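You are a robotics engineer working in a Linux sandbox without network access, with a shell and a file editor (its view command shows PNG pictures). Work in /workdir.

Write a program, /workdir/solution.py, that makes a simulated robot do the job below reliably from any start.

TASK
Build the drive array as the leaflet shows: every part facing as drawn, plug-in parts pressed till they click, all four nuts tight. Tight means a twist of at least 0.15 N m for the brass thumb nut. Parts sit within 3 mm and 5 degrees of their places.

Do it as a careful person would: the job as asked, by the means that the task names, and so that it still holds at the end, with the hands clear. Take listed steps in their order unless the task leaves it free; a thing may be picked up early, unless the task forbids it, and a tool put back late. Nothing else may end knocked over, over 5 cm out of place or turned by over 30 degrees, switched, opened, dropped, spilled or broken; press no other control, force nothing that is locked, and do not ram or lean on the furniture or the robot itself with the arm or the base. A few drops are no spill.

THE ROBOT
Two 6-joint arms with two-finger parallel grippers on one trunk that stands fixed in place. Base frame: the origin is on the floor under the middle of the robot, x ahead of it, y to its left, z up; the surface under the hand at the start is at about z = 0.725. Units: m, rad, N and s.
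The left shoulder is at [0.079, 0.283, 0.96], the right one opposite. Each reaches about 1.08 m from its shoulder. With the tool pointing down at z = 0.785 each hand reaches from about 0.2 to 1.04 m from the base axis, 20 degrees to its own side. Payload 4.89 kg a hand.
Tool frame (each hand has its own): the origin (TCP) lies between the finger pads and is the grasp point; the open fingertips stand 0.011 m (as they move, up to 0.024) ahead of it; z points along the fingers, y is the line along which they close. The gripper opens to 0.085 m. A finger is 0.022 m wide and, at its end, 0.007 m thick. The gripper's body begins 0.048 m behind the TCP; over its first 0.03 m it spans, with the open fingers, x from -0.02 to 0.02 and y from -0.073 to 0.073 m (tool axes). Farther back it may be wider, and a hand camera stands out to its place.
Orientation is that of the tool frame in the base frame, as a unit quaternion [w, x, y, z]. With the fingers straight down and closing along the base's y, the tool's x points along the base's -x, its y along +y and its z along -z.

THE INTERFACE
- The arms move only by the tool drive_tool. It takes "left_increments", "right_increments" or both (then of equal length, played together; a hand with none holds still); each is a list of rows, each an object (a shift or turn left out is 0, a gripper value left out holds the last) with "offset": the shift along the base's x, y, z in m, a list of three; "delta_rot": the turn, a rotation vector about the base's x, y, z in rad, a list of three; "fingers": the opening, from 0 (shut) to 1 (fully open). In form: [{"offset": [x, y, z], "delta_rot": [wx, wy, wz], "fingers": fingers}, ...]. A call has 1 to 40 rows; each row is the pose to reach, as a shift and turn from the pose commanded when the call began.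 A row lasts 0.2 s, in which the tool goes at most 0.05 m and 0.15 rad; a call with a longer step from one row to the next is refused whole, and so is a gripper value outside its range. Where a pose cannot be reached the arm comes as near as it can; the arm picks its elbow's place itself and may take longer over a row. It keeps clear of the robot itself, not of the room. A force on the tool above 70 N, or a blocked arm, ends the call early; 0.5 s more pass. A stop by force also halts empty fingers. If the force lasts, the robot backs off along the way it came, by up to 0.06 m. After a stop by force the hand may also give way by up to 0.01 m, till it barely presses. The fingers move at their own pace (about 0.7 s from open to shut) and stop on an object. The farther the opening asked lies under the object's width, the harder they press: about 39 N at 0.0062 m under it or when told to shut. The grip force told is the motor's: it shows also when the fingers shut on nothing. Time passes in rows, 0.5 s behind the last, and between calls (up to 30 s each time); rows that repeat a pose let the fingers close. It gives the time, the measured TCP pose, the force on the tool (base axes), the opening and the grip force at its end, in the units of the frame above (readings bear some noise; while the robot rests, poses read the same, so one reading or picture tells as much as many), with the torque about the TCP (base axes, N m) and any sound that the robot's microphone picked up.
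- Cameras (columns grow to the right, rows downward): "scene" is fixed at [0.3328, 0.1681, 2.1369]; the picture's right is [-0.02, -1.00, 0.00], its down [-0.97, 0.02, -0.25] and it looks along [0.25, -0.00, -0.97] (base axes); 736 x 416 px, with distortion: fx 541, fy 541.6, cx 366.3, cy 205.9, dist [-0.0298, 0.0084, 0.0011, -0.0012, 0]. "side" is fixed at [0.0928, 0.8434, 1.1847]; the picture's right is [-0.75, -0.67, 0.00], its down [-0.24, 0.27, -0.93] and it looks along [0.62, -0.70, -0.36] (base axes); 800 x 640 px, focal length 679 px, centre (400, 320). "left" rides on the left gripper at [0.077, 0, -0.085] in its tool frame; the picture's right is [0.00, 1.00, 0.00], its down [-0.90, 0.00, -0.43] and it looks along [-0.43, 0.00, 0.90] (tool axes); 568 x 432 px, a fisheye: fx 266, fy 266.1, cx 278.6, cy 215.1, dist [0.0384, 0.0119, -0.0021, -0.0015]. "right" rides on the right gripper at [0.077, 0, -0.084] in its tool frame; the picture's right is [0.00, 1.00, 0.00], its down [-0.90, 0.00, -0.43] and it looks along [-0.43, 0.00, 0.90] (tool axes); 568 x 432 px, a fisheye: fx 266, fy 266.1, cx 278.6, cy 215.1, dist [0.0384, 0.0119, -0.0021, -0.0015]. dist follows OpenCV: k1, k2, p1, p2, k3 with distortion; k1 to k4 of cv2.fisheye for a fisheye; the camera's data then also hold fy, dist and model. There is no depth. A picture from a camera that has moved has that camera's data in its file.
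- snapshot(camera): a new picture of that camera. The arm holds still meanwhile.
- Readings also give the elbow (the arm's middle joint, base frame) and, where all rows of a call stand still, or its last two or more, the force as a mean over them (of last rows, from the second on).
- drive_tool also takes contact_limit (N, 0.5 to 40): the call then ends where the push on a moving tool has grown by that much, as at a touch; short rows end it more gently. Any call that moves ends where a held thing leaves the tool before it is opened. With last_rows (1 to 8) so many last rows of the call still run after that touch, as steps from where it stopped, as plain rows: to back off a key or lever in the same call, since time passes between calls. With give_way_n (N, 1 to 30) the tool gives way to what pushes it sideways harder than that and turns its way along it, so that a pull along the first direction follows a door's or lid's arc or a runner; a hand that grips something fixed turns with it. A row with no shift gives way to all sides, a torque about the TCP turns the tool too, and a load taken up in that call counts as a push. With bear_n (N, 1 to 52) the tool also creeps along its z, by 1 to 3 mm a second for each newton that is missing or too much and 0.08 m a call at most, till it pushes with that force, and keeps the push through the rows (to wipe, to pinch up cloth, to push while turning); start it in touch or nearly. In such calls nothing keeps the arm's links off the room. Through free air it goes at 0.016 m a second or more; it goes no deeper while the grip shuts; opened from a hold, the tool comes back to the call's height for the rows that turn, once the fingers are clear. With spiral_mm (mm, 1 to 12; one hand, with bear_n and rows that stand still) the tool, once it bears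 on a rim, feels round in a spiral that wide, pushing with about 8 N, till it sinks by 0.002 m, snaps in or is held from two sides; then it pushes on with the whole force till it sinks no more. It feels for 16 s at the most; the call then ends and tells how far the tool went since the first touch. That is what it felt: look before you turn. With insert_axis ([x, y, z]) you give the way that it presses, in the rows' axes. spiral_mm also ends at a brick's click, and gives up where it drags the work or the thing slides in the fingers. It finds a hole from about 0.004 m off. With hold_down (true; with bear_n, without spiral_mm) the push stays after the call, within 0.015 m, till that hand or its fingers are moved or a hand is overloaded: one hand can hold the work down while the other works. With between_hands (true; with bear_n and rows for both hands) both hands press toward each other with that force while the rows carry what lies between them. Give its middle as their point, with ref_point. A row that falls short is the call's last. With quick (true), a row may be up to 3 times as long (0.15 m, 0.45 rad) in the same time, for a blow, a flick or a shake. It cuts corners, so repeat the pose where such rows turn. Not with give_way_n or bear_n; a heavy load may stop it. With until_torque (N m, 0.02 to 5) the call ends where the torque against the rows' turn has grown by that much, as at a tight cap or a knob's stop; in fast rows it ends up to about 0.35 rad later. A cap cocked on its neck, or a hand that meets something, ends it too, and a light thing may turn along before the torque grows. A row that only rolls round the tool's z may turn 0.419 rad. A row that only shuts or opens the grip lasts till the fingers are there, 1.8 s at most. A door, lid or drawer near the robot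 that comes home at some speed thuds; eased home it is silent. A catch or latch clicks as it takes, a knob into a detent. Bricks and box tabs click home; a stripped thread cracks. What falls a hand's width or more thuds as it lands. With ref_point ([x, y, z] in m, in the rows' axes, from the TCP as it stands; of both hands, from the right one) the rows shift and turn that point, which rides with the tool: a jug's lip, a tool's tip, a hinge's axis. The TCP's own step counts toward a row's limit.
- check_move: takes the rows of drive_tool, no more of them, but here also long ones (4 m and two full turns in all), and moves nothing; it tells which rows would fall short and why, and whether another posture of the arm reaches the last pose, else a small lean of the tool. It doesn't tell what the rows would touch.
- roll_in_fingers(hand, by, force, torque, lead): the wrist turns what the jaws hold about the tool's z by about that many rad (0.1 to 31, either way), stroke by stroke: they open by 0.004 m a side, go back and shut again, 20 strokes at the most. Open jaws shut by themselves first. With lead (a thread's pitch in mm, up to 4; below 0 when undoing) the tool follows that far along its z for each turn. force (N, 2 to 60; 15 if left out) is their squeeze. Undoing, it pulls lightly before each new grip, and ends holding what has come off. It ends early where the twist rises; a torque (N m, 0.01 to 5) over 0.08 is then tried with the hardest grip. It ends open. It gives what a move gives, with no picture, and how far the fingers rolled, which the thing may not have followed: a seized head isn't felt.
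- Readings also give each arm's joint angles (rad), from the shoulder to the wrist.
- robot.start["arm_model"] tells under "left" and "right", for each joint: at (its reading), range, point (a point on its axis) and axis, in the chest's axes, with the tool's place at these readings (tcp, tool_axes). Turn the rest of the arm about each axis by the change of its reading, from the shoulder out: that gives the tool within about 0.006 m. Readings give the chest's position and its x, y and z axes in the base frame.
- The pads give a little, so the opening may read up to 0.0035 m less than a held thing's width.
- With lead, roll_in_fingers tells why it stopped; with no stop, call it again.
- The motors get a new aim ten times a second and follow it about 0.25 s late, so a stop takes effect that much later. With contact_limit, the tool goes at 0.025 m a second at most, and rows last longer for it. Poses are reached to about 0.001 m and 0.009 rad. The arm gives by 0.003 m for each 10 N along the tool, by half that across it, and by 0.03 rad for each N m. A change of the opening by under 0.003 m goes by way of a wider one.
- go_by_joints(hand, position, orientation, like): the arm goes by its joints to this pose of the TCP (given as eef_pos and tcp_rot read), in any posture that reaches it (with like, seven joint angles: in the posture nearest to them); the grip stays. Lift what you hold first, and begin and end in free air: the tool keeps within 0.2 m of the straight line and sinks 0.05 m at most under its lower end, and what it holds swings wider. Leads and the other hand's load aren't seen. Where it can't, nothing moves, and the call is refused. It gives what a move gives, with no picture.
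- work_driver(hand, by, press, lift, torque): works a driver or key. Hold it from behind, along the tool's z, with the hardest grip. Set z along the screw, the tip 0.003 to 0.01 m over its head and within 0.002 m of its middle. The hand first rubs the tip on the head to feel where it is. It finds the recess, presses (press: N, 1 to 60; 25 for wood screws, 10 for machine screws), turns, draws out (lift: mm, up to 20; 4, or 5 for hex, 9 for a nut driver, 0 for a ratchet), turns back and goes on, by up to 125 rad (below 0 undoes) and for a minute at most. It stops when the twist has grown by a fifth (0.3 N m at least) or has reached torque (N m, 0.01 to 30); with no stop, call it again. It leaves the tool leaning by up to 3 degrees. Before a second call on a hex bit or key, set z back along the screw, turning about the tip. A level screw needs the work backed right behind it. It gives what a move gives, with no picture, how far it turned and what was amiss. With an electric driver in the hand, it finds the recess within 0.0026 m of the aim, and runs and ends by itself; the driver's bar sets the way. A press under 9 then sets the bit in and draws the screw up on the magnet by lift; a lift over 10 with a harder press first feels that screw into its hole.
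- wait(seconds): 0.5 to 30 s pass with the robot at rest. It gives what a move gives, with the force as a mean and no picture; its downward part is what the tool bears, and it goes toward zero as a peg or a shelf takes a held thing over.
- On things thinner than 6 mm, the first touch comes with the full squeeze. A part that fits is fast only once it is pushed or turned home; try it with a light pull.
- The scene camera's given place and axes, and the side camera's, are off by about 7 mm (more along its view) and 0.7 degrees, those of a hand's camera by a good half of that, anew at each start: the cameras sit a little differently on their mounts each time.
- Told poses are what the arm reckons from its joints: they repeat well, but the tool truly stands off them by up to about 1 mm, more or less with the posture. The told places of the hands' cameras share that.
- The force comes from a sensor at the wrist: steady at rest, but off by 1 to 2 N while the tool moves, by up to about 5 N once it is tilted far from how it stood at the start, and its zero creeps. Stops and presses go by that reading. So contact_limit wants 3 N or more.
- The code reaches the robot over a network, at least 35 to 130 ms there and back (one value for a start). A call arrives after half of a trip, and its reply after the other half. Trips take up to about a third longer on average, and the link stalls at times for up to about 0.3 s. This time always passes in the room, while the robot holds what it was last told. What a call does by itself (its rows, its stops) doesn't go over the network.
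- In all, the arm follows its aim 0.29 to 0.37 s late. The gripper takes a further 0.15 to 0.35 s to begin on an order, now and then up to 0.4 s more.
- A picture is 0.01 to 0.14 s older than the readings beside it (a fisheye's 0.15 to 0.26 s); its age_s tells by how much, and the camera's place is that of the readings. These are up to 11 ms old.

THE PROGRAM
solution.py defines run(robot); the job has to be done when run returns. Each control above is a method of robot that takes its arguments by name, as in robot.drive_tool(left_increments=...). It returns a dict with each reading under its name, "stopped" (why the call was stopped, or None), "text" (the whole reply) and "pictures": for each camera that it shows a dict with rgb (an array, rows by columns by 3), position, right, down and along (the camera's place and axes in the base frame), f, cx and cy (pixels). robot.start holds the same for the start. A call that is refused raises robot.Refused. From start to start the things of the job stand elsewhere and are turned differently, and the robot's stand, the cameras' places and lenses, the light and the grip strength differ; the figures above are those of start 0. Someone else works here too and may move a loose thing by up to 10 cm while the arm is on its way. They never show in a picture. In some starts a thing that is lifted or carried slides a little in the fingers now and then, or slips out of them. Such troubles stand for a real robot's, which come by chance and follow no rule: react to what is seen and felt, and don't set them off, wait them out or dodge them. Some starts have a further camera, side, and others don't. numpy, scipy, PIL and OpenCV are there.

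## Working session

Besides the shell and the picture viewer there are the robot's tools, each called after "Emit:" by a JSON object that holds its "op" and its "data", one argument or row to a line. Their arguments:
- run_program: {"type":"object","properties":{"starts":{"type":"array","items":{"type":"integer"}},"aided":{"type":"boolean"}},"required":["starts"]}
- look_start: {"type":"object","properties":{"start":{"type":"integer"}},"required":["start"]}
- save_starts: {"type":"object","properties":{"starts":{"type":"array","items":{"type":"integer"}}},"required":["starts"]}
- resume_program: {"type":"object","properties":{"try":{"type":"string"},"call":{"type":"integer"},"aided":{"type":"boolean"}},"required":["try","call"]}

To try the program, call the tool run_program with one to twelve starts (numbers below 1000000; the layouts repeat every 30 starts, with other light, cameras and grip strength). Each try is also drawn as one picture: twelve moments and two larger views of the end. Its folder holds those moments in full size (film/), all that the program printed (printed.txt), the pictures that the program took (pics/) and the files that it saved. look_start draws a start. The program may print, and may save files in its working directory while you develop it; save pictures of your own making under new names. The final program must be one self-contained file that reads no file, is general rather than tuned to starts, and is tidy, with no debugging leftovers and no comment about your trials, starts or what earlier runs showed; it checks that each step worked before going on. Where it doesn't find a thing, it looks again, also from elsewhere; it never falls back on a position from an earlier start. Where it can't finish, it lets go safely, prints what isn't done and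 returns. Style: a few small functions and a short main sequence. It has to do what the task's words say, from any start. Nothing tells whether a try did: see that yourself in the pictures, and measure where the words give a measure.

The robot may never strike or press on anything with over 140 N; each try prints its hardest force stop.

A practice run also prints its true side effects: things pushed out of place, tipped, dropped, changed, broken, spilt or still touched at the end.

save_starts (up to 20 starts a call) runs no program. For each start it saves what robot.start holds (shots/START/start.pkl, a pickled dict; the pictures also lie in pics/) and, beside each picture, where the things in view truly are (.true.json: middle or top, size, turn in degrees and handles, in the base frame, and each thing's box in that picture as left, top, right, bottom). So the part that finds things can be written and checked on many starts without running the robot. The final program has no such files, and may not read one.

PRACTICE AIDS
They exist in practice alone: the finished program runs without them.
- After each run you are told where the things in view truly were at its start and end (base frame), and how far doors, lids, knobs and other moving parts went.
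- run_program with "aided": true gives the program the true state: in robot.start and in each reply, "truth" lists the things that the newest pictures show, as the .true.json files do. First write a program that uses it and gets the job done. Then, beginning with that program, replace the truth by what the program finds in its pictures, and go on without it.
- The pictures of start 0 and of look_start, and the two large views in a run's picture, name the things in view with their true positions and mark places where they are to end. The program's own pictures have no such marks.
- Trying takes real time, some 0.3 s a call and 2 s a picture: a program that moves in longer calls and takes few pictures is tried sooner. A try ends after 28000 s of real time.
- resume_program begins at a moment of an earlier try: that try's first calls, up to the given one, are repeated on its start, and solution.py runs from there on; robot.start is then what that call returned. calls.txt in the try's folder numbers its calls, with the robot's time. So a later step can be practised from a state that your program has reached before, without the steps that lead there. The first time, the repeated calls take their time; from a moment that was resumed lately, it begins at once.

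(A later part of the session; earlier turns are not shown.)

Emit:
{"op": "run_program", "data": {
  "starts": [157,158,159,160,161,163,165,167,168,170,172,174],
  "aided": true
}}

```text
start 157: the program ran to its end; ended at 1272 s after 526 calls; force stops 0; side effects: none; picture: runs/014_start157/film.png
truly, at the start (base frame, m): cooling fan middle [0.985, -0.132, 0.755], turned -80.0 degrees; cooling fan middle [0.805, -0.265, 0.755], turned -101.0 degrees; dust filter middle [0.9, -0.1, 0.761], turned -90.0 degrees; top plate middle [0.772, 0.414, 0.739], turned -6.0 degrees; backup battery middle [0.599, -0.124, 0.735], turned 79.0 degrees; memory module middle [0.784, -0.059, 0.748], turned -90.0 degrees; memory module middle [0.784, -0.141, 0.748], turned -90.0 degrees; copper heat sink middle [0.684, 0.139, 0.737], turned 59.0 degrees; boot stick middle [0.82, -0.142, 0.753], turned -90.0 degrees; controller card middle [0.818, -0.062, 0.76], turned -90.0 degrees; array drive middle [0.678, -0.024, 0.783], turned -75.0 degrees; array drive middle [0.685, -0.051, 0.783], turned -75.0 degrees; array drive middle [0.692, -0.078, 0.783], turned -75.0 degrees; array drive middle [0.699, -0.105, 0.783], turned -75.0 degrees; brass thumb nut middle [0.61, 0.36, 0.732], turned -31.0 degrees; brass thumb nut middle [0.764, 0.579, 0.732], turned -150.0 degrees
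truly, at the end (base frame, m): cooling fan middle [0.854, 0.168, 0.779], turned -92.0 degrees; cooling fan middle [0.857, 0.236, 0.779], turned -92.0 degrees; dust filter middle [0.74, 0.213, 0.777], turned -92.0 degrees; top plate middle [0.804, 0.173, 0.875], turned -92.0 degrees; backup battery middle [0.865, 0.104, 0.759], turned -93.0 degrees; memory module middle [0.776, 0.11, 0.766], turned -92.0 degrees; memory module middle [0.797, 0.109, 0.766], turned -92.0 degrees; copper heat sink middle [0.829, 0.105, 0.763], turned 87.0 degrees; boot stick middle [0.733, 0.112, 0.771], turned -93.0 degrees; controller card middle [0.751, 0.111, 0.778], turned -93.0 degrees; array drive middle [0.796, 0.255, 0.803], turned -92.0 degrees; array drive middle [0.794, 0.227, 0.803], turned -92.0 degrees; array drive middle [0.793, 0.199, 0.803], turned -92.0 degrees; array drive middle [0.792, 0.171, 0.803], turned -92.0 degrees; brass thumb nut middle [0.871, 0.064, 0.877], turned 140.0 degrees; brass thumb nut middle [0.88, 0.275, 0.877], turned -160.0 degrees
Trouble: the dust filter does not go home.
Trouble: the nut slipped out of the fingers.
Trouble: the nut slipped out of the fingers.
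Trouble: the nut needs another grip.
cpu 306.32566892

start 158: the program ran to its end; ended at 1346 s after 513 calls; force stops 0; side effects: none; picture: runs/014_start158/film.png
truly, at the start (base frame, m): cooling fan middle [0.702, -0.188, 0.755], turned 174.0 degrees; cooling fan middle [0.731, -0.141, 0.755], turned -163.0 degrees; dust filter middle [0.914, -0.021, 0.761], turned -92.0 degrees; top plate middle [0.81, 0.424, 0.739], turned 1.0 degrees; backup battery middle [0.656, 0.084, 0.735], turned 66.0 degrees; memory module middle [0.799, 0.023, 0.748], turned -92.0 degrees; memory module middle [0.797, -0.059, 0.748], turned -92.0 degrees; copper heat sink middle [0.606, 0.404, 0.737], turned 153.0 degrees; boot stick middle [0.833, -0.061, 0.753], turned -92.0 degrees; controller card middle [0.833, 0.019, 0.76], turned -92.0 degrees; array drive middle [0.702, 0.007, 0.783], turned -102.0 degrees; array drive middle [0.697, -0.021, 0.783], turned -102.0 degrees; array drive middle [0.691, -0.048, 0.783], turned -102.0 degrees; array drive middle [0.685, -0.075, 0.783], turned -102.0 degrees; brass thumb nut middle [0.767, 0.602, 0.732], turned -58.0 degrees; brass thumb nut middle [0.677, 0.234, 0.732], turned 140.0 degrees
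truly, at the end (base frame, m): cooling fan middle [0.865, 0.266, 0.779], turned -90.0 degrees; cooling fan middle [0.865, 0.197, 0.779], turned -90.0 degrees; dust filter middle [0.749, 0.238, 0.777], turned -90.0 degrees; top plate middle [0.816, 0.201, 0.875], turned -90.0 degrees; backup battery middle [0.879, 0.134, 0.759], turned -90.0 degrees; memory module middle [0.81, 0.136, 0.766], turned -90.0 degrees; memory module middle [0.789, 0.136, 0.766], turned -90.0 degrees; copper heat sink middle [0.843, 0.134, 0.763], turned -90.0 degrees; boot stick middle [0.746, 0.136, 0.77], turned -90.0 degrees; controller card middle [0.765, 0.136, 0.779], turned -90.0 degrees; array drive middle [0.803, 0.282, 0.803], turned -90.0 degrees; array drive middle [0.803, 0.254, 0.803], turned -90.0 degrees; array drive middle [0.803, 0.226, 0.803], turned -90.0 degrees; array drive middle [0.803, 0.198, 0.803], turned -90.0 degrees; brass thumb nut middle [0.744, 0.306, 0.877], turned -23.0 degrees; brass thumb nut middle [0.744, 0.094, 0.877], turned 143.0 degrees
Trouble: the nut slipped out of the fingers.
Trouble: the nut slipped out of the fingers.
Trouble: the nut slipped out of the fingers.
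Trouble: the nut needs another grip.
Trouble: the nut needs another grip.
cpu 325.646542076

start 159: the program ran to its end; ended at 1279 s after 530 calls; force stops 0; side effects: none; picture: runs/014_start159/film.png
truly, at the start (base frame, m): cooling fan middle [1.058, -0.218, 0.755], turned -166.0 degrees; cooling fan middle [0.638, -0.298, 0.755], turned -126.0 degrees; dust filter middle [0.9, -0.2, 0.761], turned -90.0 degrees; top plate middle [0.762, 0.369, 0.739], turned 2.0 degrees; backup battery middle [0.665, -0.014, 0.735], turned 100.0 degrees; memory module middle [0.784, -0.159, 0.748], turned -90.0 degrees; memory module middle [0.784, -0.241, 0.748], turned -90.0 degrees; copper heat sink middle [0.682, 0.15, 0.737], turned 103.0 degrees; boot stick middle [0.82, -0.242, 0.753], turned -90.0 degrees; controller card middle [0.818, -0.162, 0.76], turned -90.0 degrees; array drive middle [0.705, -0.105, 0.783], turned -91.0 degrees; array drive middle [0.704, -0.133, 0.783], turned -91.0 degrees; array drive middle [0.704, -0.161, 0.783], turned -91.0 degrees; array drive middle [0.703, -0.189, 0.783], turned -91.0 degrees; brass thumb nut middle [0.773, 0.201, 0.732], turned 64.0 degrees; brass thumb nut middle [0.696, 0.095, 0.732], turned 37.0 degrees
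truly, at the end (base frame, m): cooling fan middle [0.834, 0.057, 0.779], turned -90.0 degrees; cooling fan middle [0.835, 0.125, 0.779], turned -90.0 degrees; dust filter middle [0.719, 0.097, 0.777], turned -90.0 degrees; top plate middle [0.785, 0.059, 0.875], turned -90.0 degrees; backup battery middle [0.849, -0.006, 0.759], turned -90.0 degrees; memory module middle [0.759, -0.005, 0.767], turned -90.0 degrees; memory module middle [0.78, -0.005, 0.766], turned -90.0 degrees; copper heat sink middle [0.813, -0.007, 0.763], turned 90.0 degrees; boot stick middle [0.716, -0.005, 0.77], turned -90.0 degrees; controller card middle [0.735, -0.005, 0.778], turned -90.0 degrees; array drive middle [0.772, 0.141, 0.803], turned -90.0 degrees; array drive middle [0.773, 0.113, 0.803], turned -90.0 degrees; array drive middle [0.773, 0.085, 0.803], turned -89.0 degrees; array drive middle [0.773, 0.057, 0.803], turned -89.0 degrees; brass thumb nut middle [0.713, 0.165, 0.877], turned -158.0 degrees; brass thumb nut middle [0.856, -0.046, 0.877], turned 71.0 degrees
Trouble: the heat sink was not where it had been.
Trouble: the nut slipped out of the fingers.
Trouble: the nut slipped out of the fingers.
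Trouble: the nut was missed by the fingers.
cpu 329.690275028

start 160: the program ran to its end; ended at 1228 s after 509 calls; force stops 0; side effects: none; picture: runs/014_start160/film.png
truly, at the start (base frame, m): cooling fan middle [1.002, -0.268, 0.755], turned 55.0 degrees; cooling fan middle [1.055, -0.176, 0.755], turned -118.0 degrees; dust filter middle [0.909, -0.128, 0.761], turned -94.0 degrees; top plate middle [0.825, 0.345, 0.739], turned 0.0 degrees; backup battery middle [0.621, -0.257, 0.735], turned 75.0 degrees; memory module middle [0.796, -0.079, 0.748], turned -94.0 degrees; memory module middle [0.791, -0.161, 0.748], turned -94.0 degrees; copper heat sink middle [0.677, 0.033, 0.737], turned 106.0 degrees; boot stick middle [0.827, -0.164, 0.753], turned -94.0 degrees; controller card middle [0.83, -0.084, 0.76], turned -94.0 degrees; array drive middle [0.691, -0.078, 0.783], turned -122.0 degrees; array drive middle [0.677, -0.102, 0.783], turned -122.0 degrees; array drive middle [0.662, -0.126, 0.783], turned -122.0 degrees; array drive middle [0.647, -0.15, 0.783], turned -122.0 degrees; brass thumb nut middle [0.641, 0.365, 0.732], turned -128.0 degrees; brass thumb nut middle [0.658, 0.429, 0.732], turned -19.0 degrees
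truly, at the end (base frame, m): cooling fan middle [0.824, 0.167, 0.779], turned -89.0 degrees; cooling fan middle [0.825, 0.098, 0.779], turned -90.0 degrees; dust filter middle [0.708, 0.139, 0.777], turned -89.0 degrees; top plate middle [0.775, 0.102, 0.875], turned -89.0 degrees; backup battery middle [0.84, 0.036, 0.759], turned -89.0 degrees; memory module middle [0.771, 0.037, 0.766], turned -89.0 degrees; memory module middle [0.75, 0.037, 0.766], turned -89.0 degrees; copper heat sink middle [0.804, 0.035, 0.763], turned -89.0 degrees; boot stick middle [0.707, 0.037, 0.77], turned -89.0 degrees; controller card middle [0.725, 0.036, 0.778], turned -89.0 degrees; array drive middle [0.762, 0.183, 0.803], turned -89.0 degrees; array drive middle [0.762, 0.155, 0.803], turned -89.0 degrees; array drive middle [0.763, 0.127, 0.803], turned -89.0 degrees; array drive middle [0.763, 0.099, 0.803], turned -89.0 degrees; brass thumb nut middle [0.705, -0.006, 0.877], turned 128.0 degrees; brass thumb nut middle [0.845, 0.208, 0.877], turned 69.0 degrees
Trouble: the nut slipped out of the fingers.
Trouble: the nut slipped out of the fingers.
cpu 287.562547925

start 161: the program ran to its end; ended at 1256 s after 500 calls; force stops 0; side effects: none; picture: runs/014_start161/film.png
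truly, at the start (base frame, m): cooling fan middle [0.727, -0.169, 0.755], turned 34.0 degrees; cooling fan middle [0.962, -0.066, 0.755], turned 19.0 degrees; dust filter middle [0.9, -0.05, 0.761], turned -90.0 degrees; top plate middle [0.792, 0.429, 0.739], turned 1.0 degrees; backup battery middle [0.631, 0.344, 0.735], turned 118.0 degrees; memory module middle [0.784, -0.009, 0.748], turned -90.0 degrees; memory module middle [0.784, -0.091, 0.748], turned -90.0 degrees; copper heat sink middle [0.636, 0.139, 0.737], turned 42.0 degrees; boot stick middle [0.82, -0.092, 0.753], turned -90.0 degrees; controller card middle [0.818, -0.012, 0.76], turned -90.0 degrees; array drive middle [0.656, 0.006, 0.783], turned -101.0 degrees; array drive middle [0.651, -0.021, 0.783], turned -101.0 degrees; array drive middle [0.646, -0.049, 0.783], turned -101.0 degrees; array drive middle [0.641, -0.076, 0.783], turned -101.0 degrees; brass thumb nut middle [0.606, 0.236, 0.732], turned -28.0 degrees; brass thumb nut middle [0.673, 0.268, 0.732], turned -7.0 degrees
truly, at the end (base frame, m): cooling fan middle [0.865, 0.266, 0.779], turned -90.0 degrees; cooling fan middle [0.865, 0.197, 0.779], turned -90.0 degrees; dust filter middle [0.749, 0.238, 0.777], turned -90.0 degrees; top plate middle [0.815, 0.2, 0.875], turned -90.0 degrees; backup battery middle [0.879, 0.134, 0.759], turned -90.0 degrees; memory module middle [0.81, 0.136, 0.766], turned -90.0 degrees; memory module middle [0.789, 0.136, 0.766], turned -90.0 degrees; copper heat sink middle [0.843, 0.134, 0.763], turned 90.0 degrees; boot stick middle [0.746, 0.136, 0.771], turned -90.0 degrees; controller card middle [0.764, 0.135, 0.778], turned -90.0 degrees; array drive middle [0.803, 0.282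, 0.803], turned -90.0 degrees; array drive middle [0.803, 0.254, 0.803], turned -90.0 degrees; array drive middle [0.803, 0.226, 0.803], turned -90.0 degrees; array drive middle [0.803, 0.198, 0.803], turned -90.0 degrees; brass thumb nut middle [0.744, 0.305, 0.877], turned -23.0 degrees; brass thumb nut middle [0.744, 0.093, 0.877], turned -37.0 degrees
Trouble: the dust filter slipped out of the fingers.
Trouble: the nut slipped out of the fingers.
Trouble: the nut slipped out of the fingers.
Trouble: the nut was not where it had been.
cpu 282.723254721

start 163: the program ran to its end; ended at 1341 s after 448 calls; force stops 0; side effects: arr drive is still touched; picture: runs/014_start163/film.png
truly, at the start (base frame, m): cooling fan middle [0.669, -0.232, 0.755], turned -60.0 degrees; cooling fan middle [0.95, -0.286, 0.755], turned 97.0 degrees; dust filter middle [0.91, -0.133, 0.761], turned -92.0 degrees; top plate middle [0.825, 0.345, 0.739], turned 0.0 degrees; backup battery middle [0.678, 0.1, 0.735], turned -5.0 degrees; memory module middle [0.795, -0.089, 0.748], turned -92.0 degrees; memory module middle [0.793, -0.171, 0.748], turned -92.0 degrees; copper heat sink middle [0.605, 0.306, 0.737], turned 126.0 degrees; boot stick middle [0.828, -0.173, 0.753], turned -92.0 degrees; controller card middle [0.828, -0.093, 0.76], turned -92.0 degrees; array drive middle [0.689, -0.062, 0.783], turned -83.0 degrees; array drive middle [0.692, -0.089, 0.783], turned -83.0 degrees; array drive middle [0.696, -0.117, 0.783], turned -83.0 degrees; array drive middle [0.7, -0.145, 0.783], turned -83.0 degrees; brass thumb nut middle [0.712, 0.472, 0.732], turned -134.0 degrees; brass thumb nut middle [0.67, 0.224, 0.732], turned -137.0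 degrees
truly, at the end (base frame, m): cooling fan middle [0.825, 0.166, 0.779], turned -90.0 degrees; cooling fan middle [0.824, 0.097, 0.779], turned -90.0 degrees; dust filter middle [0.708, 0.138, 0.777], turned -90.0 degrees; top plate middle [0.825, 0.345, 0.739], turned 0.0 degrees; backup battery middle [0.839, 0.034, 0.759], turned -90.0 degrees; memory module middle [0.77, 0.036, 0.766], turned -90.0 degrees; memory module middle [0.749, 0.036, 0.766], turned -90.0 degrees; copper heat sink middle [0.803, 0.034, 0.763], turned 90.0 degrees; boot stick middle [0.706, 0.036, 0.77], turned -90.0 degrees; controller card middle [0.724, 0.036, 0.778], turned -90.0 degrees; array drive middle [0.761, 0.187, 0.776], turned -179.0 degrees; array drive middle [0.323, -0.501, 0.998], turned -90.0 degrees; array drive middle [0.697, -0.109, 0.783], turned -83.0 degrees; array drive middle [0.7, -0.137, 0.783], turned -83.0 degrees; brass thumb nut middle [0.712, 0.472, 0.732], turned -134.0 degrees; brass thumb nut middle [0.67, 0.224, 0.732], turned -137.0 degrees
Trouble: the drive slipped out of the fingers.
Trouble: the drive does not go in.
Trouble: the drive needs another grip.
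Trouble: the drive does not go in.
Trouble: the drive needs another grip.
Trouble: the drive does not go in.
Trouble: the drive does not go in.
Not fitted: drive, drive, drive, drive, top plate, nut, nut, nut, nut
cpu 316.198497156

start 165: the program ran to its end; ended at 1127 s after 459 calls; force stops 0; side effects: none; picture: runs/014_start165/film.png
truly, at the start (base frame, m): cooling fan middle [0.679, 0.15, 0.755], turned -160.0 degrees; cooling fan middle [0.658, -0.145, 0.755], turned -148.0 degrees; dust filter middle [0.897, 0.033, 0.761], turned -81.0 degrees; top plate middle [0.815, 0.491, 0.739], turned 1.0 degrees; backup battery middle [0.686, 0.274, 0.735], turned 29.0 degrees; memory module middle [0.776, 0.056, 0.748], turned -81.0 degrees; memory module middle [0.789, -0.025, 0.748], turned -81.0 degrees; copper heat sink middle [0.635, 0.392, 0.737], turned 53.0 degrees; boot stick middle [0.824, -0.021, 0.753], turned -81.0 degrees; controller card middle [0.81, 0.058, 0.76], turned -81.0 degrees; array drive middle [0.668, 0.052, 0.783], turned -76.0 degrees; array drive middle [0.675, 0.025, 0.783], turned -76.0 degrees; array drive middle [0.682, -0.002, 0.783], turned -76.0 degrees; array drive middle [0.689, -0.03, 0.783], turned -76.0 degrees; brass thumb nut middle [0.599, 0.496, 0.732], turned 140.0 degrees; brass thumb nut middle [0.603, 0.244, 0.732], turned 138.0 degrees
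truly, at the end (base frame, m): cooling fan middle [0.865, 0.246, 0.779], turned -91.0 degrees; cooling fan middle [0.865, 0.316, 0.779], turned -90.0 degrees; dust filter middle [0.749, 0.288, 0.777], turned -90.0 degrees; top plate middle [0.816, 0.25, 0.875], turned -90.0 degrees; backup battery middle [0.879, 0.183, 0.759], turned -90.0 degrees; memory module middle [0.81, 0.186, 0.766], turned -90.0 degrees; memory module middle [0.789, 0.186, 0.766], turned -90.0 degrees; copper heat sink middle [0.843, 0.184, 0.763], turned 90.0 degrees; boot stick middle [0.746, 0.186, 0.769], turned -90.0 degrees; controller card middle [0.764, 0.186, 0.778], turned -90.0 degrees; array drive middle [0.803, 0.332, 0.803], turned -91.0 degrees; array drive middle [0.803, 0.304, 0.803], turned -90.0 degrees; array drive middle [0.803, 0.276, 0.803], turned -90.0 degrees; array drive middle [0.803, 0.248, 0.803], turned -91.0 degrees; brass thumb nut middle [0.744, 0.144, 0.877], turned 52.0 degrees; brass thumb nut middle [0.887, 0.355, 0.877], turned 112.0 degrees
Trouble: the nut slipped out of the fingers.
Trouble: the nut slipped out of the fingers.
Trouble: the nut needs another grip.
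cpu 270.220509205

start 167: the program ran to its end; ended at 279 s after 122 calls; force stops 0; side effects: none; picture: runs/014_start167/film.png
truly, at the start (base frame, m): cooling fan middle [0.945, -0.135, 0.755], turned -63.0 degrees; cooling fan middle [0.637, 0.157, 0.755], turned 142.0 degrees; dust filter middle [0.9, -0.1, 0.761], turned -90.0 degrees; top plate middle [0.794, 0.499, 0.739], turned 79.0 degrees; backup battery middle [0.727, -0.207, 0.735], turned 123.0 degrees; memory module middle [0.784, -0.059, 0.748], turned -90.0 degrees; memory module middle [0.784, -0.141, 0.748], turned -90.0 degrees; copper heat sink middle [0.881, 0.321, 0.737], turned 167.0 degrees; boot stick middle [0.82, -0.142, 0.753], turned -90.0 degrees; controller card middle [0.818, -0.062, 0.76], turned -90.0 degrees; array drive middle [0.695, -0.026, 0.783], turned -87.0 degrees; array drive middle [0.696, -0.054, 0.783], turned -87.0 degrees; array drive middle [0.698, -0.082, 0.783], turned -87.0 degrees; array drive middle [0.699, -0.11, 0.783], turned -87.0 degrees; brass thumb nut middle [0.63, 0.429, 0.732], turned -115.0 degrees; brass thumb nut middle [0.635, 0.502, 0.732], turned 37.0 degrees
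truly, at the end (base frame, m): cooling fan middle [0.945, -0.135, 0.755], turned -63.0 degrees; cooling fan middle [0.637, 0.157, 0.755], turned 142.0 degrees; dust filter middle [0.9, -0.1, 0.761], turned -90.0 degrees; top plate middle [0.794, 0.499, 0.739], turned 79.0 degrees; backup battery middle [0.858, 0.093, 0.759], turned -90.0 degrees; memory module middle [0.784, -0.059, 0.748], turned -90.0 degrees; memory module middle [0.784, -0.141, 0.748], turned -90.0 degrees; copper heat sink middle [0.881, 0.321, 0.737], turned 167.0 degrees; boot stick middle [0.82, -0.142, 0.753], turned -90.0 degrees; controller card middle [0.818, -0.062, 0.76], turned -90.0 degrees; array drive middle [0.693, -0.026, 0.783], turned -87.0 degrees; array drive middle [0.694, -0.054, 0.783], turned -87.0 degrees; array drive middle [0.696, -0.082, 0.783], turned -87.0 degrees; array drive middle [0.697, -0.11, 0.783], turned -87.0 degrees; brass thumb nut middle [0.63, 0.429, 0.732], turned -115.0 degrees; brass thumb nut middle [0.635, 0.502, 0.732], turned 37.0 degrees
Trouble: the left arm was stopped: stopped in row 9 (left hand): the force on the tool changed by as much as was asked; the commanded pose now lies on the row's line, as far along as the tool got.
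Trouble: the left arm was stopped: stopped in row 9 (left hand): the force on the tool changed by as much as was asked; the commanded pose now lies on the row's line, as far along as the tool got.
Trouble: the left arm was stopped: stopped in row 9 (left hand): the force on the tool changed by as much as was asked; the commanded pose now lies on the row's line, as far along as the tool got.
Trouble: the left arm was stopped: stopped in row 8 (left hand): the force on the tool changed by as much as was asked; the commanded pose now lies on the row's line, as far along as the tool got.
Trouble: the left arm was stopped: stopped in row 8 (left hand): the force on the tool changed by as much as was asked; the commanded pose now lies on the row's line, as far along as the tool got.
Trouble: the left arm was stopped: stopped in row 8 (left hand): the force on the tool changed by as much as was asked; the commanded pose now lies on the row's line, as far along as the tool got.
Trouble: the left arm was stopped: stopped in row 9 (left hand): the force on the tool changed by as much as was asked; the commanded pose now lies on the row's line, as far along as the tool got.
Not fitted: memory module, memory module, heat sink, boot stick, controller card, fan, fan, dust filter, drive, drive, drive, drive, top plate, nut, nut, nut, nut
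cpu 216.08459580700003

start 168: the program ran to its end; ended at 1429 s after 505 calls; force stops 0; side effects: none; picture: runs/014_start168/film.png
truly, at the start (base frame, m): cooling fan middle [0.766, -0.206, 0.755], turned 16.0 degrees; cooling fan middle [0.668, -0.231, 0.755], turned 9.0 degrees; dust filter middle [0.901, -0.082, 0.761], turned -86.0 degrees; top plate middle [0.783, 0.38, 0.739], turned 2.0 degrees; backup battery middle [0.636, 0.044, 0.735], turned -93.0 degrees; memory module middle [0.782, -0.049, 0.748], turned -86.0 degrees; memory module middle [0.788, -0.131, 0.748], turned -86.0 degrees; copper heat sink middle [0.623, 0.242, 0.737], turned 32.0 degrees; boot stick middle [0.824, -0.129, 0.753], turned -86.0 degrees; controller card middle [0.816, -0.05, 0.76], turned -86.0 degrees; array drive middle [0.637, -0.026, 0.783], turned -78.0 degrees; array drive middle [0.643, -0.053, 0.783], turned -78.0 degrees; array drive middle [0.649, -0.081, 0.783], turned -78.0 degrees; array drive middle [0.655, -0.108, 0.783], turned -78.0 degrees; brass thumb nut middle [0.669, 0.523, 0.732], turned 134.0 degrees; brass thumb nut middle [0.624, 0.424, 0.732], turned -32.0 degrees
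truly, at the end (base frame, m): cooling fan middle [0.844, 0.155, 0.779], turned -90.0 degrees; cooling fan middle [0.844, 0.225, 0.779], turned -90.0 degrees; dust filter middle [0.728, 0.196, 0.777], turned -90.0 degrees; top plate middle [0.783, 0.38, 0.739], turned 2.0 degrees; backup battery middle [0.858, 0.092, 0.759], turned -90.0 degrees; memory module middle [0.789, 0.095, 0.766], turned -90.0 degrees; memory module middle [0.768, 0.095, 0.766], turned -90.0 degrees; copper heat sink middle [0.822, 0.092, 0.763], turned 90.0 degrees; boot stick middle [0.725, 0.095, 0.771], turned -91.0 degrees; controller card middle [0.743, 0.095, 0.778], turned -90.0 degrees; array drive middle [0.776, 0.212, 0.815], turned -90.0 degrees; array drive middle [0.783, 0.241, 0.803], turned -90.0 degrees; array drive middle [0.629, -0.084, 0.794], turned -79.0 degrees; array drive middle [0.733, -0.094, 0.783], turned -78.0 degrees; brass thumb nut middle [0.669, 0.523, 0.732], turned 134.0 degrees; brass thumb nut middle [0.624, 0.424, 0.732], turned -32.0 degrees
Trouble: the drive slipped out of the fingers.
Trouble: the drive does not go home.
Trouble: the drive does not go in.
Trouble: the drive does not go in.
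Trouble: the drive does not go in.
Trouble: the drive is not found.
Trouble: the drive does not go in.
Trouble: the drive is not found.
Not fitted: drive, drive, drive, top plate, nut, nut, nut, nut
cpu 408.434911669

start 170: the program ran to its end; ended at 1637 s after 635 calls; force stops 0; side effects: none; picture: runs/014_start170/film.png
truly, at the start (base frame, m): cooling fan middle [1.047, -0.049, 0.755], turned 132.0 degrees; cooling fan middle [0.836, -0.205, 0.755], turned 168.0 degrees; dust filter middle [0.888, -0.059, 0.761], turned -88.0 degrees; top plate middle [0.83, 0.474, 0.739], turned -89.0 degrees; backup battery middle [0.694, 0.061, 0.735], turned -59.0 degrees; memory module middle [0.77, -0.022, 0.748], turned -88.0 degrees; memory module middle [0.774, -0.104, 0.748], turned -88.0 degrees; copper heat sink middle [0.623, 0.079, 0.737], turned 164.0 degrees; boot stick middle [0.81, -0.104, 0.753], turned -88.0 degrees; controller card middle [0.804, -0.024, 0.76], turned -88.0 degrees; array drive middle [0.651, -0.01, 0.783], turned -84.0 degrees; array drive middle [0.653, -0.038, 0.783], turned -84.0 degrees; array drive middle [0.656, -0.066, 0.783], turned -84.0 degrees; array drive middle [0.659, -0.094, 0.783], turned -84.0 degrees; brass thumb nut middle [0.664, 0.268, 0.732], turned 126.0 degrees; brass thumb nut middle [0.674, 0.553, 0.732], turned 130.0 degrees
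truly, at the end (base frame, m): cooling fan middle [0.865, 0.197, 0.779], turned -90.0 degrees; cooling fan middle [0.865, 0.266, 0.779], turned -90.0 degrees; dust filter middle [0.749, 0.238, 0.777], turned -90.0 degrees; top plate middle [0.814, 0.201, 0.875], turned 90.0 degrees; backup battery middle [0.879, 0.134, 0.759], turned -90.0 degrees; memory module middle [0.81, 0.136, 0.766], turned -90.0 degrees; memory module middle [0.789, 0.136, 0.766], turned -90.0 degrees; copper heat sink middle [0.843, 0.134, 0.763], turned 90.0 degrees; boot stick middle [0.746, 0.136, 0.77], turned -90.0 degrees; controller card middle [0.764, 0.136, 0.778], turned -90.0 degrees; array drive middle [0.803, 0.282, 0.803], turned -90.0 degrees; array drive middle [0.803, 0.254, 0.803], turned -90.0 degrees; array drive middle [0.803, 0.226, 0.803], turned -90.0 degrees; array drive middle [0.803, 0.198, 0.803], turned -90.0 degrees; brass thumb nut middle [0.744, 0.094, 0.877], turned 143.0 degrees; brass thumb nut middle [0.885, 0.306, 0.877], turned 113.0 degrees
Trouble: the heat sink was not where it had been.
Trouble: the dust filter does not go in.
Trouble: the dust filter did not come down where it was meant to.
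Trouble: the nut slipped out of the fingers.
Trouble: the nut slipped out of the fingers.
Trouble: the nut needs another grip.
Trouble: the nut was missed by the fingers.
Trouble: the nut was missed by the fingers.
Trouble: the nut was missed by the fingers.
Trouble: the nut was missed by the fingers.
Trouble: the nut was missed by the fingers.
Trouble: the nut was missed by the fingers.
Not fitted: nut
cpu 346.470168785

start 172: the program ran to its end; ended at 1571 s after 659 calls; force stops 0; side effects: none; picture: runs/014_start172/film.png
truly, at the start (base frame, m): cooling fan middle [0.97, -0.285, 0.755], turned -146.0 degrees; cooling fan middle [0.853, -0.308, 0.76], turned -102.0 degrees; dust filter middle [0.9, -0.2, 0.761], turned -90.0 degrees; top plate middle [0.796, 0.339, 0.739], turned -115.0 degrees; backup battery middle [0.669, -0.019, 0.735], turned -137.0 degrees; memory module middle [0.784, -0.159, 0.748], turned -90.0 degrees; memory module middle [0.784, -0.241, 0.748], turned -90.0 degrees; copper heat sink middle [0.609, 0.152, 0.737], turned 95.0 degrees; boot stick middle [0.82, -0.242, 0.753], turned -90.0 degrees; controller card middle [0.818, -0.162, 0.76], turned -90.0 degrees; array drive middle [0.669, -0.153, 0.783], turned -68.0 degrees; array drive middle [0.679, -0.179, 0.783], turned -68.0 degrees; array drive middle [0.69, -0.205, 0.783], turned -68.0 degrees; array drive middle [0.7, -0.231, 0.783], turned -68.0 degrees; brass thumb nut middle [0.606, 0.223, 0.732], turned 85.0 degrees; brass thumb nut middle [0.591, 0.348, 0.732], turned -163.0 degrees
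truly, at the end (base frame, m): cooling fan middle [0.846, 0.118, 0.779], turned -90.0 degrees; cooling fan middle [0.847, 0.049, 0.779], turned -90.0 degrees; dust filter middle [0.731, 0.09, 0.777], turned -90.0 degrees; top plate middle [0.797, 0.052, 0.875], turned 90.0 degrees; backup battery middle [0.861, -0.014, 0.759], turned -90.0 degrees; memory module middle [0.793, -0.012, 0.766], turned -90.0 degrees; memory module middle [0.772, -0.013, 0.766], turned -90.0 degrees; copper heat sink middle [0.825, -0.014, 0.763], turned 90.0 degrees; boot stick middle [0.728, -0.013, 0.77], turned -90.0 degrees; controller card middle [0.747, -0.013, 0.778], turned -90.0 degrees; array drive middle [0.785, 0.134, 0.803], turned -90.0 degrees; array drive middle [0.785, 0.106, 0.803], turned -90.0 degrees; array drive middle [0.785, 0.078, 0.803], turned -89.0 degrees; array drive middle [0.785, 0.05, 0.803], turned -90.0 degrees; brass thumb nut middle [0.869, -0.054, 0.877], turned -157.0 degrees; brass thumb nut middle [0.867, 0.158, 0.877], turned 143.0 degrees
Trouble: the nut slipped out of the fingers.
Trouble: the nut slipped out of the fingers.
Trouble: the nut was not where it had been.
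Trouble: the nut cannot be brought to its seat.
Trouble: the nut cannot be brought to its seat.
Trouble: the nut cannot be brought to its seat.
Trouble: the nut cannot be brought to its seat.
Trouble: the nut cannot be brought to its seat.
Trouble: the nut cannot be brought to its seat.
Not fitted: nut
cpu 299.85708835

start 174: the program ran to its end; ended at 1197 s after 498 calls; force stops 0; side effects: arr fan is still touched; picture: runs/014_start174/film.png
truly, at the start (base frame, m): cooling fan middle [0.984, -0.073, 0.755], turned 160.0 degrees; cooling fan middle [0.732, 0.037, 0.755], turned -98.0 degrees; dust filter middle [0.9, 0.0, 0.761], turned -90.0 degrees; top plate middle [0.818, 0.479, 0.739], turned 3.0 degrees; backup battery middle [0.609, 0.268, 0.735], turned 107.0 degrees; memory module middle [0.784, 0.041, 0.748], turned -90.0 degrees; memory module middle [0.784, -0.041, 0.748], turned -90.0 degrees; copper heat sink middle [0.636, 0.51, 0.737], turned -14.0 degrees; boot stick middle [0.82, -0.042, 0.753], turned -90.0 degrees; controller card middle [0.818, 0.038, 0.76], turned -90.0 degrees; array drive middle [0.656, 0.186, 0.783], turned -95.0 degrees; array drive middle [0.653, 0.158, 0.783], turned -95.0 degrees; array drive middle [0.651, 0.13, 0.783], turned -95.0 degrees; array drive middle [0.649, 0.102, 0.783], turned -95.0 degrees; brass thumb nut middle [0.621, 0.419, 0.732], turned 68.0 degrees; brass thumb nut middle [0.668, 0.381, 0.732], turned -176.0 degrees
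truly, at the end (base frame, m): cooling fan middle [0.32, 0.499, 1.01], turned -180.0 degrees; cooling fan middle [0.855, 0.318, 0.788], turned -55.0 degrees; dust filter middle [0.9, 0.0, 0.761], turned -90.0 degrees; top plate middle [0.818, 0.479, 0.739], turned 3.0 degrees; backup battery middle [0.879, 0.184, 0.759], turned -90.0 degrees; memory module middle [0.81, 0.186, 0.766], turned -90.0 degrees; memory module middle [0.789, 0.186, 0.766], turned -90.0 degrees; copper heat sink middle [0.843, 0.184, 0.763], turned 90.0 degrees; boot stick middle [0.746, 0.186, 0.77], turned -90.0 degrees; controller card middle [0.764, 0.186, 0.778], turned -90.0 degrees; array drive middle [0.656, 0.186, 0.783], turned -95.0 degrees; array drive middle [0.653, 0.158, 0.783], turned -95.0 degrees; array drive middle [0.651, 0.13, 0.783], turned -95.0 degrees; array drive middle [0.649, 0.102, 0.783], turned -95.0 degrees; brass thumb nut middle [0.621, 0.419, 0.732], turned 68.0 degrees; brass thumb nut middle [0.668, 0.381, 0.732], turned -176.0 degrees
Trouble: the heat sink slipped out of the fingers.
Trouble: the fan slipped out of the fingers.
Trouble: the fan does not go in.
Trouble: the fan does not go in.
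Trouble: the fan does not go in.
Trouble: the fan does not go in.
Trouble: the fan does not go in.
Trouble: the fan does not go in.
Not fitted: fan, fan, dust filter, drive, drive, drive, drive, top plate, nut, nut, nut, nut
cpu 307.864199784
```

```bash
cd /workdir; python lg.py 014 | sed 's/slipped out of fingers/SLIP/g; s/ t-\?0 / /g' | cut -c1-1100
```

```text
014_start157:  <slide base> | batL t0* | memL t10 s4 p-0* | memL0.2 t10 s4 p0* | heaL t-0* | booL0.2 t6 s1* | conL0.2 t12 s2 p-0* | fanL0.6 t25 s-0 <relay fan> | fanL | dusR0.2 H[-3.1 -0.5  0.6]T0 t25 s11 p15 !261(dust filter does not go home) | dusL t15 s1 | driL t0* | driL t0* | driL t-0* | driL t0* | topL | nutL !385(nut SLIP) | nutL t6 S[ 0.8 -0.5  6. ] | nutL t6 <relay nut> !436(nut SLIP) <relay nut> | nutL t6 S[1.8 0.2 6. ] <relay nut> !490(nut needs another grip) <relay nut> t2 | nutL t6
014_start158:  | batL t7 s2* | memL t9 s4 p-0* | memL t9 s3 p-0* | heaL t-0* | booL t6 s-0* | conL0.2 H[ 1.  -0.2 -9.1]T1 H[ 1.5 -0.3 -9.2]T0 t20 s10 p0 | fanL t23 s-0 | fanL | dusR0.4 | driL t0* | driL t0* | driL t35 s0* | driL H[ 0.1 -0.5 -7.1]T0 H[ 0.8 -1.  -7.1]T0 t7* | topL | nutL !324(nut SLIP) | nutL t6 | nutL t9 s3 S[ 1.8 -3.7  6. ] | nutL !376(nut SLIP) <relay nut> THUD#399 !399(nut SLIP) <relay nut> !415(nut needs another grip) <relay nut> t1 | nutL t6 <relay nut> <relay nut> !477(nut needs another grip) <relay nut> t2 | nutL t6 S[ 0.1 -0.7  6. ]
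014_start159:  <slide base> <clear heat> !59(heat sink was not where it had been) <slide base> <clear nut> <clear nut> | batL t0* | memR t9 s4 p-0* | memR t9 s1* | heaR0.4 t-0* | booR t5 s0* | conR0.2 t14 s6 p-1* | fanR0.4 | fanR0.4 | dusR t23 s-1 | driR0.2 t-0* | driR t0* | driR t0* | driR t0* | topL | nutL !360(nut SLIP) | nutL t6 | nutL t8 s6 <relay nut> !411(nut SLIP) <relay nut> t2 | nutR t6 S[ 0.8 -0.2  6. ] <relay nut> !469(nut was missed by fingers) <relay nut> <relay nut> t2 | nutL t6 S[-0.5 -1.1  6. ]
014_start160:  <slide base> <clear heat> | batL t0* | memL t10 s4 p-1* | memL0.2 t10 s4 p-1* | heaL0.2 t-0* | booR t6 s-0* | conR0.2 t15 s6 p-1* <relay fan> | fanL <relay fan> | fanR0.2 | dusR t23 s0 | driR0.2 t0* | driR0.2 t0* | driR t0* | driR t35 s0* | topL | nutL !378(nut SLIP) | nutL t7 s6 S[0.5 0.4 6. ] | nutL t9 s6 S[ 2.2 -0.6  6. ] | nutL !437(nut SLIP) <relay nut> | nutL t6 <relay nut> | nutL t6
014_start161:  | batL t0* | memL t10 s3 p-0* | memL t10 s4 p-0* | heaL t-0* | booL t7 s2* | conL0.2 t13 s6 p-1* | fanL t24 s0 <relay fan> | fanL H[ 0.   0.4 -4. ]T1 H[ 0.3  0.5 -4.5]T0 t5 s3 p-0 | dusR0.4 THUD#237 !237(dust filter SLIP) | dusR0.4 H[ 1.3  0.1 -2.3]T0 H[ 0.8 -0.  -2.8]T0 t25 s2 | driL t0* | driL H[-0.  -0.7 -6.9]T0 H[ 0.6 -0.  -6.8]T0 t7* | driL H[ 0.2  0.5 -5.6]T0 H[ 0.6 -0.1 -6.2]T0 t6* | driL t0* | topL | nutL !363(nut SLIP) | nutL t6 | nutL t9 s6 S[ 0.9 -1.5  6. ] | nutL !415(nut SLIP) | nutL t6 <relay nut> !464(nut was not where it had been) <relay nut> t1 | nutL t6 S[ 0.2 -0.1  6. ]
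014_start163:  <slide base> <clear battery> | batL t-0* | memL t8 s4 p-0* | memR t9 s2 p-1* | heaR t-0* | booR t6 s0* | conR0.2 t12 s2 p-1* | fanL | fanR0.2 t24 s0 | dusR | driR0.2 !259(drive SLIP) | driR0.2 t49 s47 t47 s46 t46 s46 !299(drive does not go in) t20 s-0 | driR0.2 !308(drive needs another grip) | driR0.2 t47 s46 t47 s46 t46 s46 !340(drive does not go in) t21 s2 | driR0.2 !349(drive needs another grip) | driR0.2 t47 s47 t46 s46 t46 s45 !408(drive does not go in) t20 s0 | driR0.2 t47 s46 t46 s46 H[-0.2 -2.4  1. ]T2 H[-0.  -2.8  0.7]T2 t46 s45 !446(drive does not go in)
014_start165:  | batL t6 s-0* | memL t10 s4 p-0* | memL t9 s4 p-0* | heaL t0* | booL t6 s-0* | conL0.2 t11 s4 p-1* | fanL t24 s0 | fanL | dusL0.2 | driL t0* | driL t0* | driL t0* | driL t0* | topL t12 s0 | nutL !319(nut SLIP) | nutL t6 S[-0.4 -1.1  6. ] | nutL t9 s6 S[ 1.  -1.6  6. ] | nutL !371(nut SLIP) <relay nut> t2 | nutL t9 s6 <relay nut> !423(nut needs another grip) <relay nut> | nutL t6
014_start167:  <slide base> | batL t6 s0* | memL !84(left arm was stopped: stopped in row 9 (left hand): force on tool chan) | memL !90(left arm was stopped: stopped in row 9 (left hand): force on tool chan) | memL !96(left arm was stopped: stopped in row 9 (left hand): force on tool chan) | memL !102(left arm was stopped: stopped in row 8 (left hand): force on tool chan) | memL !108(left arm was stopped: stopped in row 8 (left hand): force on tool chan) | memL !114(left arm was stopped: stopped in row 8 (left hand): force on tool chan) | memL !120(left arm was stopped: stopped in row 9 (left hand): force on tool chan)
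014_start168:  <slide base> | batL t6 s-0* | memL t11 s4 p-0* | memL t11 s4 p-0* | heaL t0* | booL0.2 t5 s1* | conL0.2 t13 s6 p-1* | fanL t5 s0 | fanL0.2 t6 s0 | dusR | driL !248(drive SLIP) | driL H[ 0.6  0.1 -6.9]T0 H[-0.3 -0.6 -7.1]T0 t7* | driL H[0.2 1.8 6.1]T5 H[0.7 1.6 6.6]T4 t29 s18 p4 !300(drive does not go home) | driL t120 s116 H[ 0.  -3.8  1.8]T7 t116 s113 H[-0.4 -6.6  2.5]T13 t113 s110 !338(drive does not go in) t10 s2 | driL H[  0.7 -16.5   0.1]T1 t119 s116 H[ -0.4 -19.5   3.7]T6 t115 s112 H[  0.5 -21.9   6.8]T13 t113 s110 !373(drive does not go in) t5 | driL H[-0.  -1.6 10.2]T26 t106 s104 H[ 0.3 -2.5  6.5]T28 t106 s103 H[-0.2 -3.4  8.3]T29 t105 s102 !407(drive does not go in) t1 | driL !441(drive is not found) | driL H[ 0.3  2.4 11.2]T28 t99 s96 H[-0.1  3.5 11.1]T29 t98 s94 H[-0.2  3.4 13.5]T30 t96 s93 !470(drive does not go in) t-3 | driL !504(drive is not found)
014_start170:  <relay battery> | batL t6 s0* | memL t9 s5 p-0* | memL t8 s4 p-0* | heaL !131(heat sink was not where it had been) | heaL H[-0.3  0.4 -2.1]T3 H[ 0.3  1.  -2.4]T3 t2* | booL t6 s1* | conL0.2 t13 s6 p-1* | fanL0.4 <relay fan> t1 | fanL | dusL0.4 H[  6.8  -0.3 -11.9]T14 H[  7.8  -0.2 -16.2]T17 t31 s28 H[  5.9  -0.1 -14.3]T14 H[  6.2  -0.8 -14.7]T15 t28 s26 H[  5.4   0.  -12.8]T14 H[  5.   -0.3 -13.1]T14 t26 s25 !282(dust filter does not go in) t25 s19 !288(dust filter did not come down where it was meant to) | dusL0.2 t1 | driL t0* | driL H[-0.1 -0.6 -4.4]T0 H[-0.1 -1.1 -4.3]T0 t38 s4* | driL t0* | driL t0* | topL t11 s-0 | nutL !414(nut SLIP) | nutL t9 s6 S[0.9 0.4 6. ] | nutL t10 s7 S[ 1.6 -1.   6. ] | nutL !467(nut SLIP) | nutL t9 s6 <relay nut> !510(nut needs another grip) <relay nut> !523(nut was missed by fingers) <relay nut> !545(nut was missed by fingers) <relay nut> !567(nut was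 missed by fingers) <relay nut> !589(nut was missed by fingers) <relay nut> !611(nut was missed by fingers) <relay nut> !633(nut was missed by fingers)
014_start172:  <slide base> | batL t6 s0* | memR t9 s3 p-0* | memR t10 s3 p-1* | heaR t-0* | booR t10 s0* | conR0.2 t14 s6 p-1* | fanR0.4 t25 s0 <relay fan> | fanR t23 s0 | dusR | driR0.2 t0* | driR t12 s0* | driR t0* | driR t13 s-0* | topL | nutL !347(nut SLIP) | nutL t6 S[ 1.9 -0.3  6. ] | nutL t9 s3 <relay nut> !399(nut SLIP) <relay nut> t1 | nutR t6 S[ 0.3 -0.1  6. ] !460(nut was not where it had been) !493(nut cannot be brought to its seat) !526(nut cannot be brought to its seat) !559(nut cannot be brought to its seat) !592(nut cannot be brought to its seat) !625(nut cannot be brought to its seat) !658(nut cannot be brought to its seat)
014_start174:  | batL t-0* | memL t10 s4 p-1* | memL t10 s4 p-1* | heaL THUD#119 !119(heat sink SLIP) <relay heat> t5 | heaL t4 s-0* | booL t6 s0* | conL0.2 t12 s6 p-2* | fanL THUD#215 !215(fan SLIP) | fanL0.6 t45 s27 t45 s27 t45 s27 !264(fan does not go in) | fanL0.6 t45 s27 t46 s27 t44 s27 !311(fan does not go in) | fanL0.6 t45 s27 t46 s27 t46 s27 !358(fan does not go in) | fanL0.6 t46 s27 t45 s27 H[ 0.8  0.2 -6.9]T1 t52 s34 !403(fan does not go in) t7 | fanL0.6 t46 s27 t45 s27 t45 s26 !450(fan does not go in) | fanL0.6 t45 s27 t45 s27 t46 s27 !497(fan does not go in)
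```

```bash
cd /workdir && for s in 161 163 168 174 158; do echo == $s; grep -h -B5 -A3 "slipped" runs/014_start$s/notes.txt | grep -v "locate" | cut -c1-170 | head -$([ $s = 174 ] && echo 16 || echo 8); done
```

```text
== 161
#228 ===== ('dust filter', -38.2, -66.1, 24) right tilt 0.4 width 0.006 0.024 0.013000000000000001 1.0
#235   shut [898.5 -60.1 796.6][ 89.9 -23.1 -179.9] F [ 1.1 -1.2 -0.3] open 6.0 grip 21.5 
#237 !! drive_tool heard: thud | stopped in row 11 (right hand): the held thing left the tool; the commanded pose is now the measured one
#237 Trouble: the dust filter slipped out of the fingers
#245 guess dust filter [817.9 123.1 898.3][-81.5 -1.3  5.1] 25,12 0.08591336755874143
#245 found dust filter [880.3 -24.9 733.3][-90.9  0.  0. ] 69,75 true [ 0.1  0.7 -0.3] -0 tilt 0
#245 ===== ('dust filter', -38.2, -66.1, 24) right tilt 0.4 width 0.006 0.024 0.013000000000000001 0.75
--
== 163
#255   shut [685.2 -61.7 835.6][-173.1  11.5 -179.8] F [ 1.1 -1.4 -0.8] open 9.6 grip 43.5 
#258    in hand [ 0. 16.1 -9.1][-0.  0. -0.1] 0.56 true [-0.5 -1.   0.4] -0 tilt 0
#259 !! drive_tool stopped in row 15 (right hand): the held thing left the tool; the commanded pose is now the measured one
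#259 Trouble: the drive slipped out of the fingers
#267 guess drive [767.6 188.1 842.4][-85.4  0.  0. ] 22,14 0.0821383931960631
#267 found drive [762.1 233.9 775.8][-175.  53.8 -78.6] 44,77 true [ 2.1  4.6 -2.3] 2 tilt 82
#267 ===== ('drive', -82, -12, 28) right tilt 0.2 width 0.0095 0.0165 0.027499999999999997 0.53
== 168
#238 ===== ('drive', -82, -12, 28) left tilt 0 width 0.0095 0.0165 0.027499999999999997 0.57
#246   shut [637.8 -25.8 835.2][-168.5  -0.  180. ] F [-0.2 -0.3  0.4] open 9.7 grip 20.4 
#248 !! drive_tool stopped in row 3 (left hand): the held thing left the tool; the commanded pose is now the measured one
#248 Trouble: the drive slipped out of the fingers
#257 guess drive [635.6 -25.7 734.7][-78.1  0.  -0. ] 61,45 0.40444852593209596
#257 found drive [635.6 -25.7 734.7][-78.1  0.  -0. ] 61,45 true [ 0.6  1.3 -1.7] 0 tilt 0
#257 ===== ('drive', -82, -12, 28) left tilt 0 width 0.0095 0.0165 0.027499999999999997 0.32
== 174
#111 ===== ('heat sink', 66.1, 28, 26.3) left tilt 0 width 0.04 0.057999999999999996 0.057999999999999996 0.37
#117   shut [637.5 516.1 759.8][ 75.6  0. 180. ] F [ 0.9 -0.7  0.1] open 40.0 grip 22.9 
#119 !! drive_tool heard: thud | stopped in row 11 (left hand): the held thing left the tool; the commanded pose is now the measured one
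#119 Trouble: the heat sink slipped out of the fingers
#127 guess heat sink [707. 402.5 900.4][-75.1  0.  0. ] 15,3 0.024878093385089194
#127 found heat sink [665.7 502.5 723.8][158.6  2.3  7.3] 80,89 true [-0.1  2.4  1. ] 1 tilt 0
#127 relay heat sink [665.7 502.5 723.8][158.6  2.3  7.3]  [6.404e+02 2.000e-01 7.250e+02][-135.  0.  0.]
--
#201 ===== ('fan', -65, 50, 24) left tilt 0 width 0.015 0.033 0.026 0.22
#213   shut [732.7 37.3 793.7][-9.840e+01 1.000e-01 -1.799e+02] F [ 0.5 -0.2  0.5] open 15.2 grip 22.2 
#215 !! drive_tool heard: thud
#215 Trouble: the fan slipped out of the fingers
#223 guess fan [861.3 316.5 899.4][-91.  0.  0.] 53,10 0.0
#223 found fan [833.6 280.6 785.7][-90.2  0.  90. ] 47,54 true [-36.5   2.4 -52.2] 41 tilt 63
#223 ===== ('fan', -65, 50, 24) left tilt 0.6 width 0.015 0.033 0.026 0.83
== 158
#314 ===== ('nut', -106, 71, 139) left tilt 0 width 0.022 0.039999999999999994 0.039999999999999994 0.09
#320   shut [767.1 603. 753.1][-178.4  -0.2 179.5] F [-0.2 -0.6  0.4] open 21.2 grip 19.9 
#322 HOOK drop nut [788.7 604.1 773.5][ 1.4 -51.4  0.5] 
#324 Trouble: the nut slipped out of the fingers
#333 guess nut [786.1 607.5 773.3][-95.3  0.  51.5] 0,0 0.0
#333 found nut [803.6 616. 736. ][80.1 0. 90. ] 75,80 true [-0.8 -1.  -0.4] -2 tilt 90
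#333 ===== ('nut', -106, 71, 139) left tilt 0 width 0.022 0.039999999999999994 0.039999999999999994 0.09
--
```

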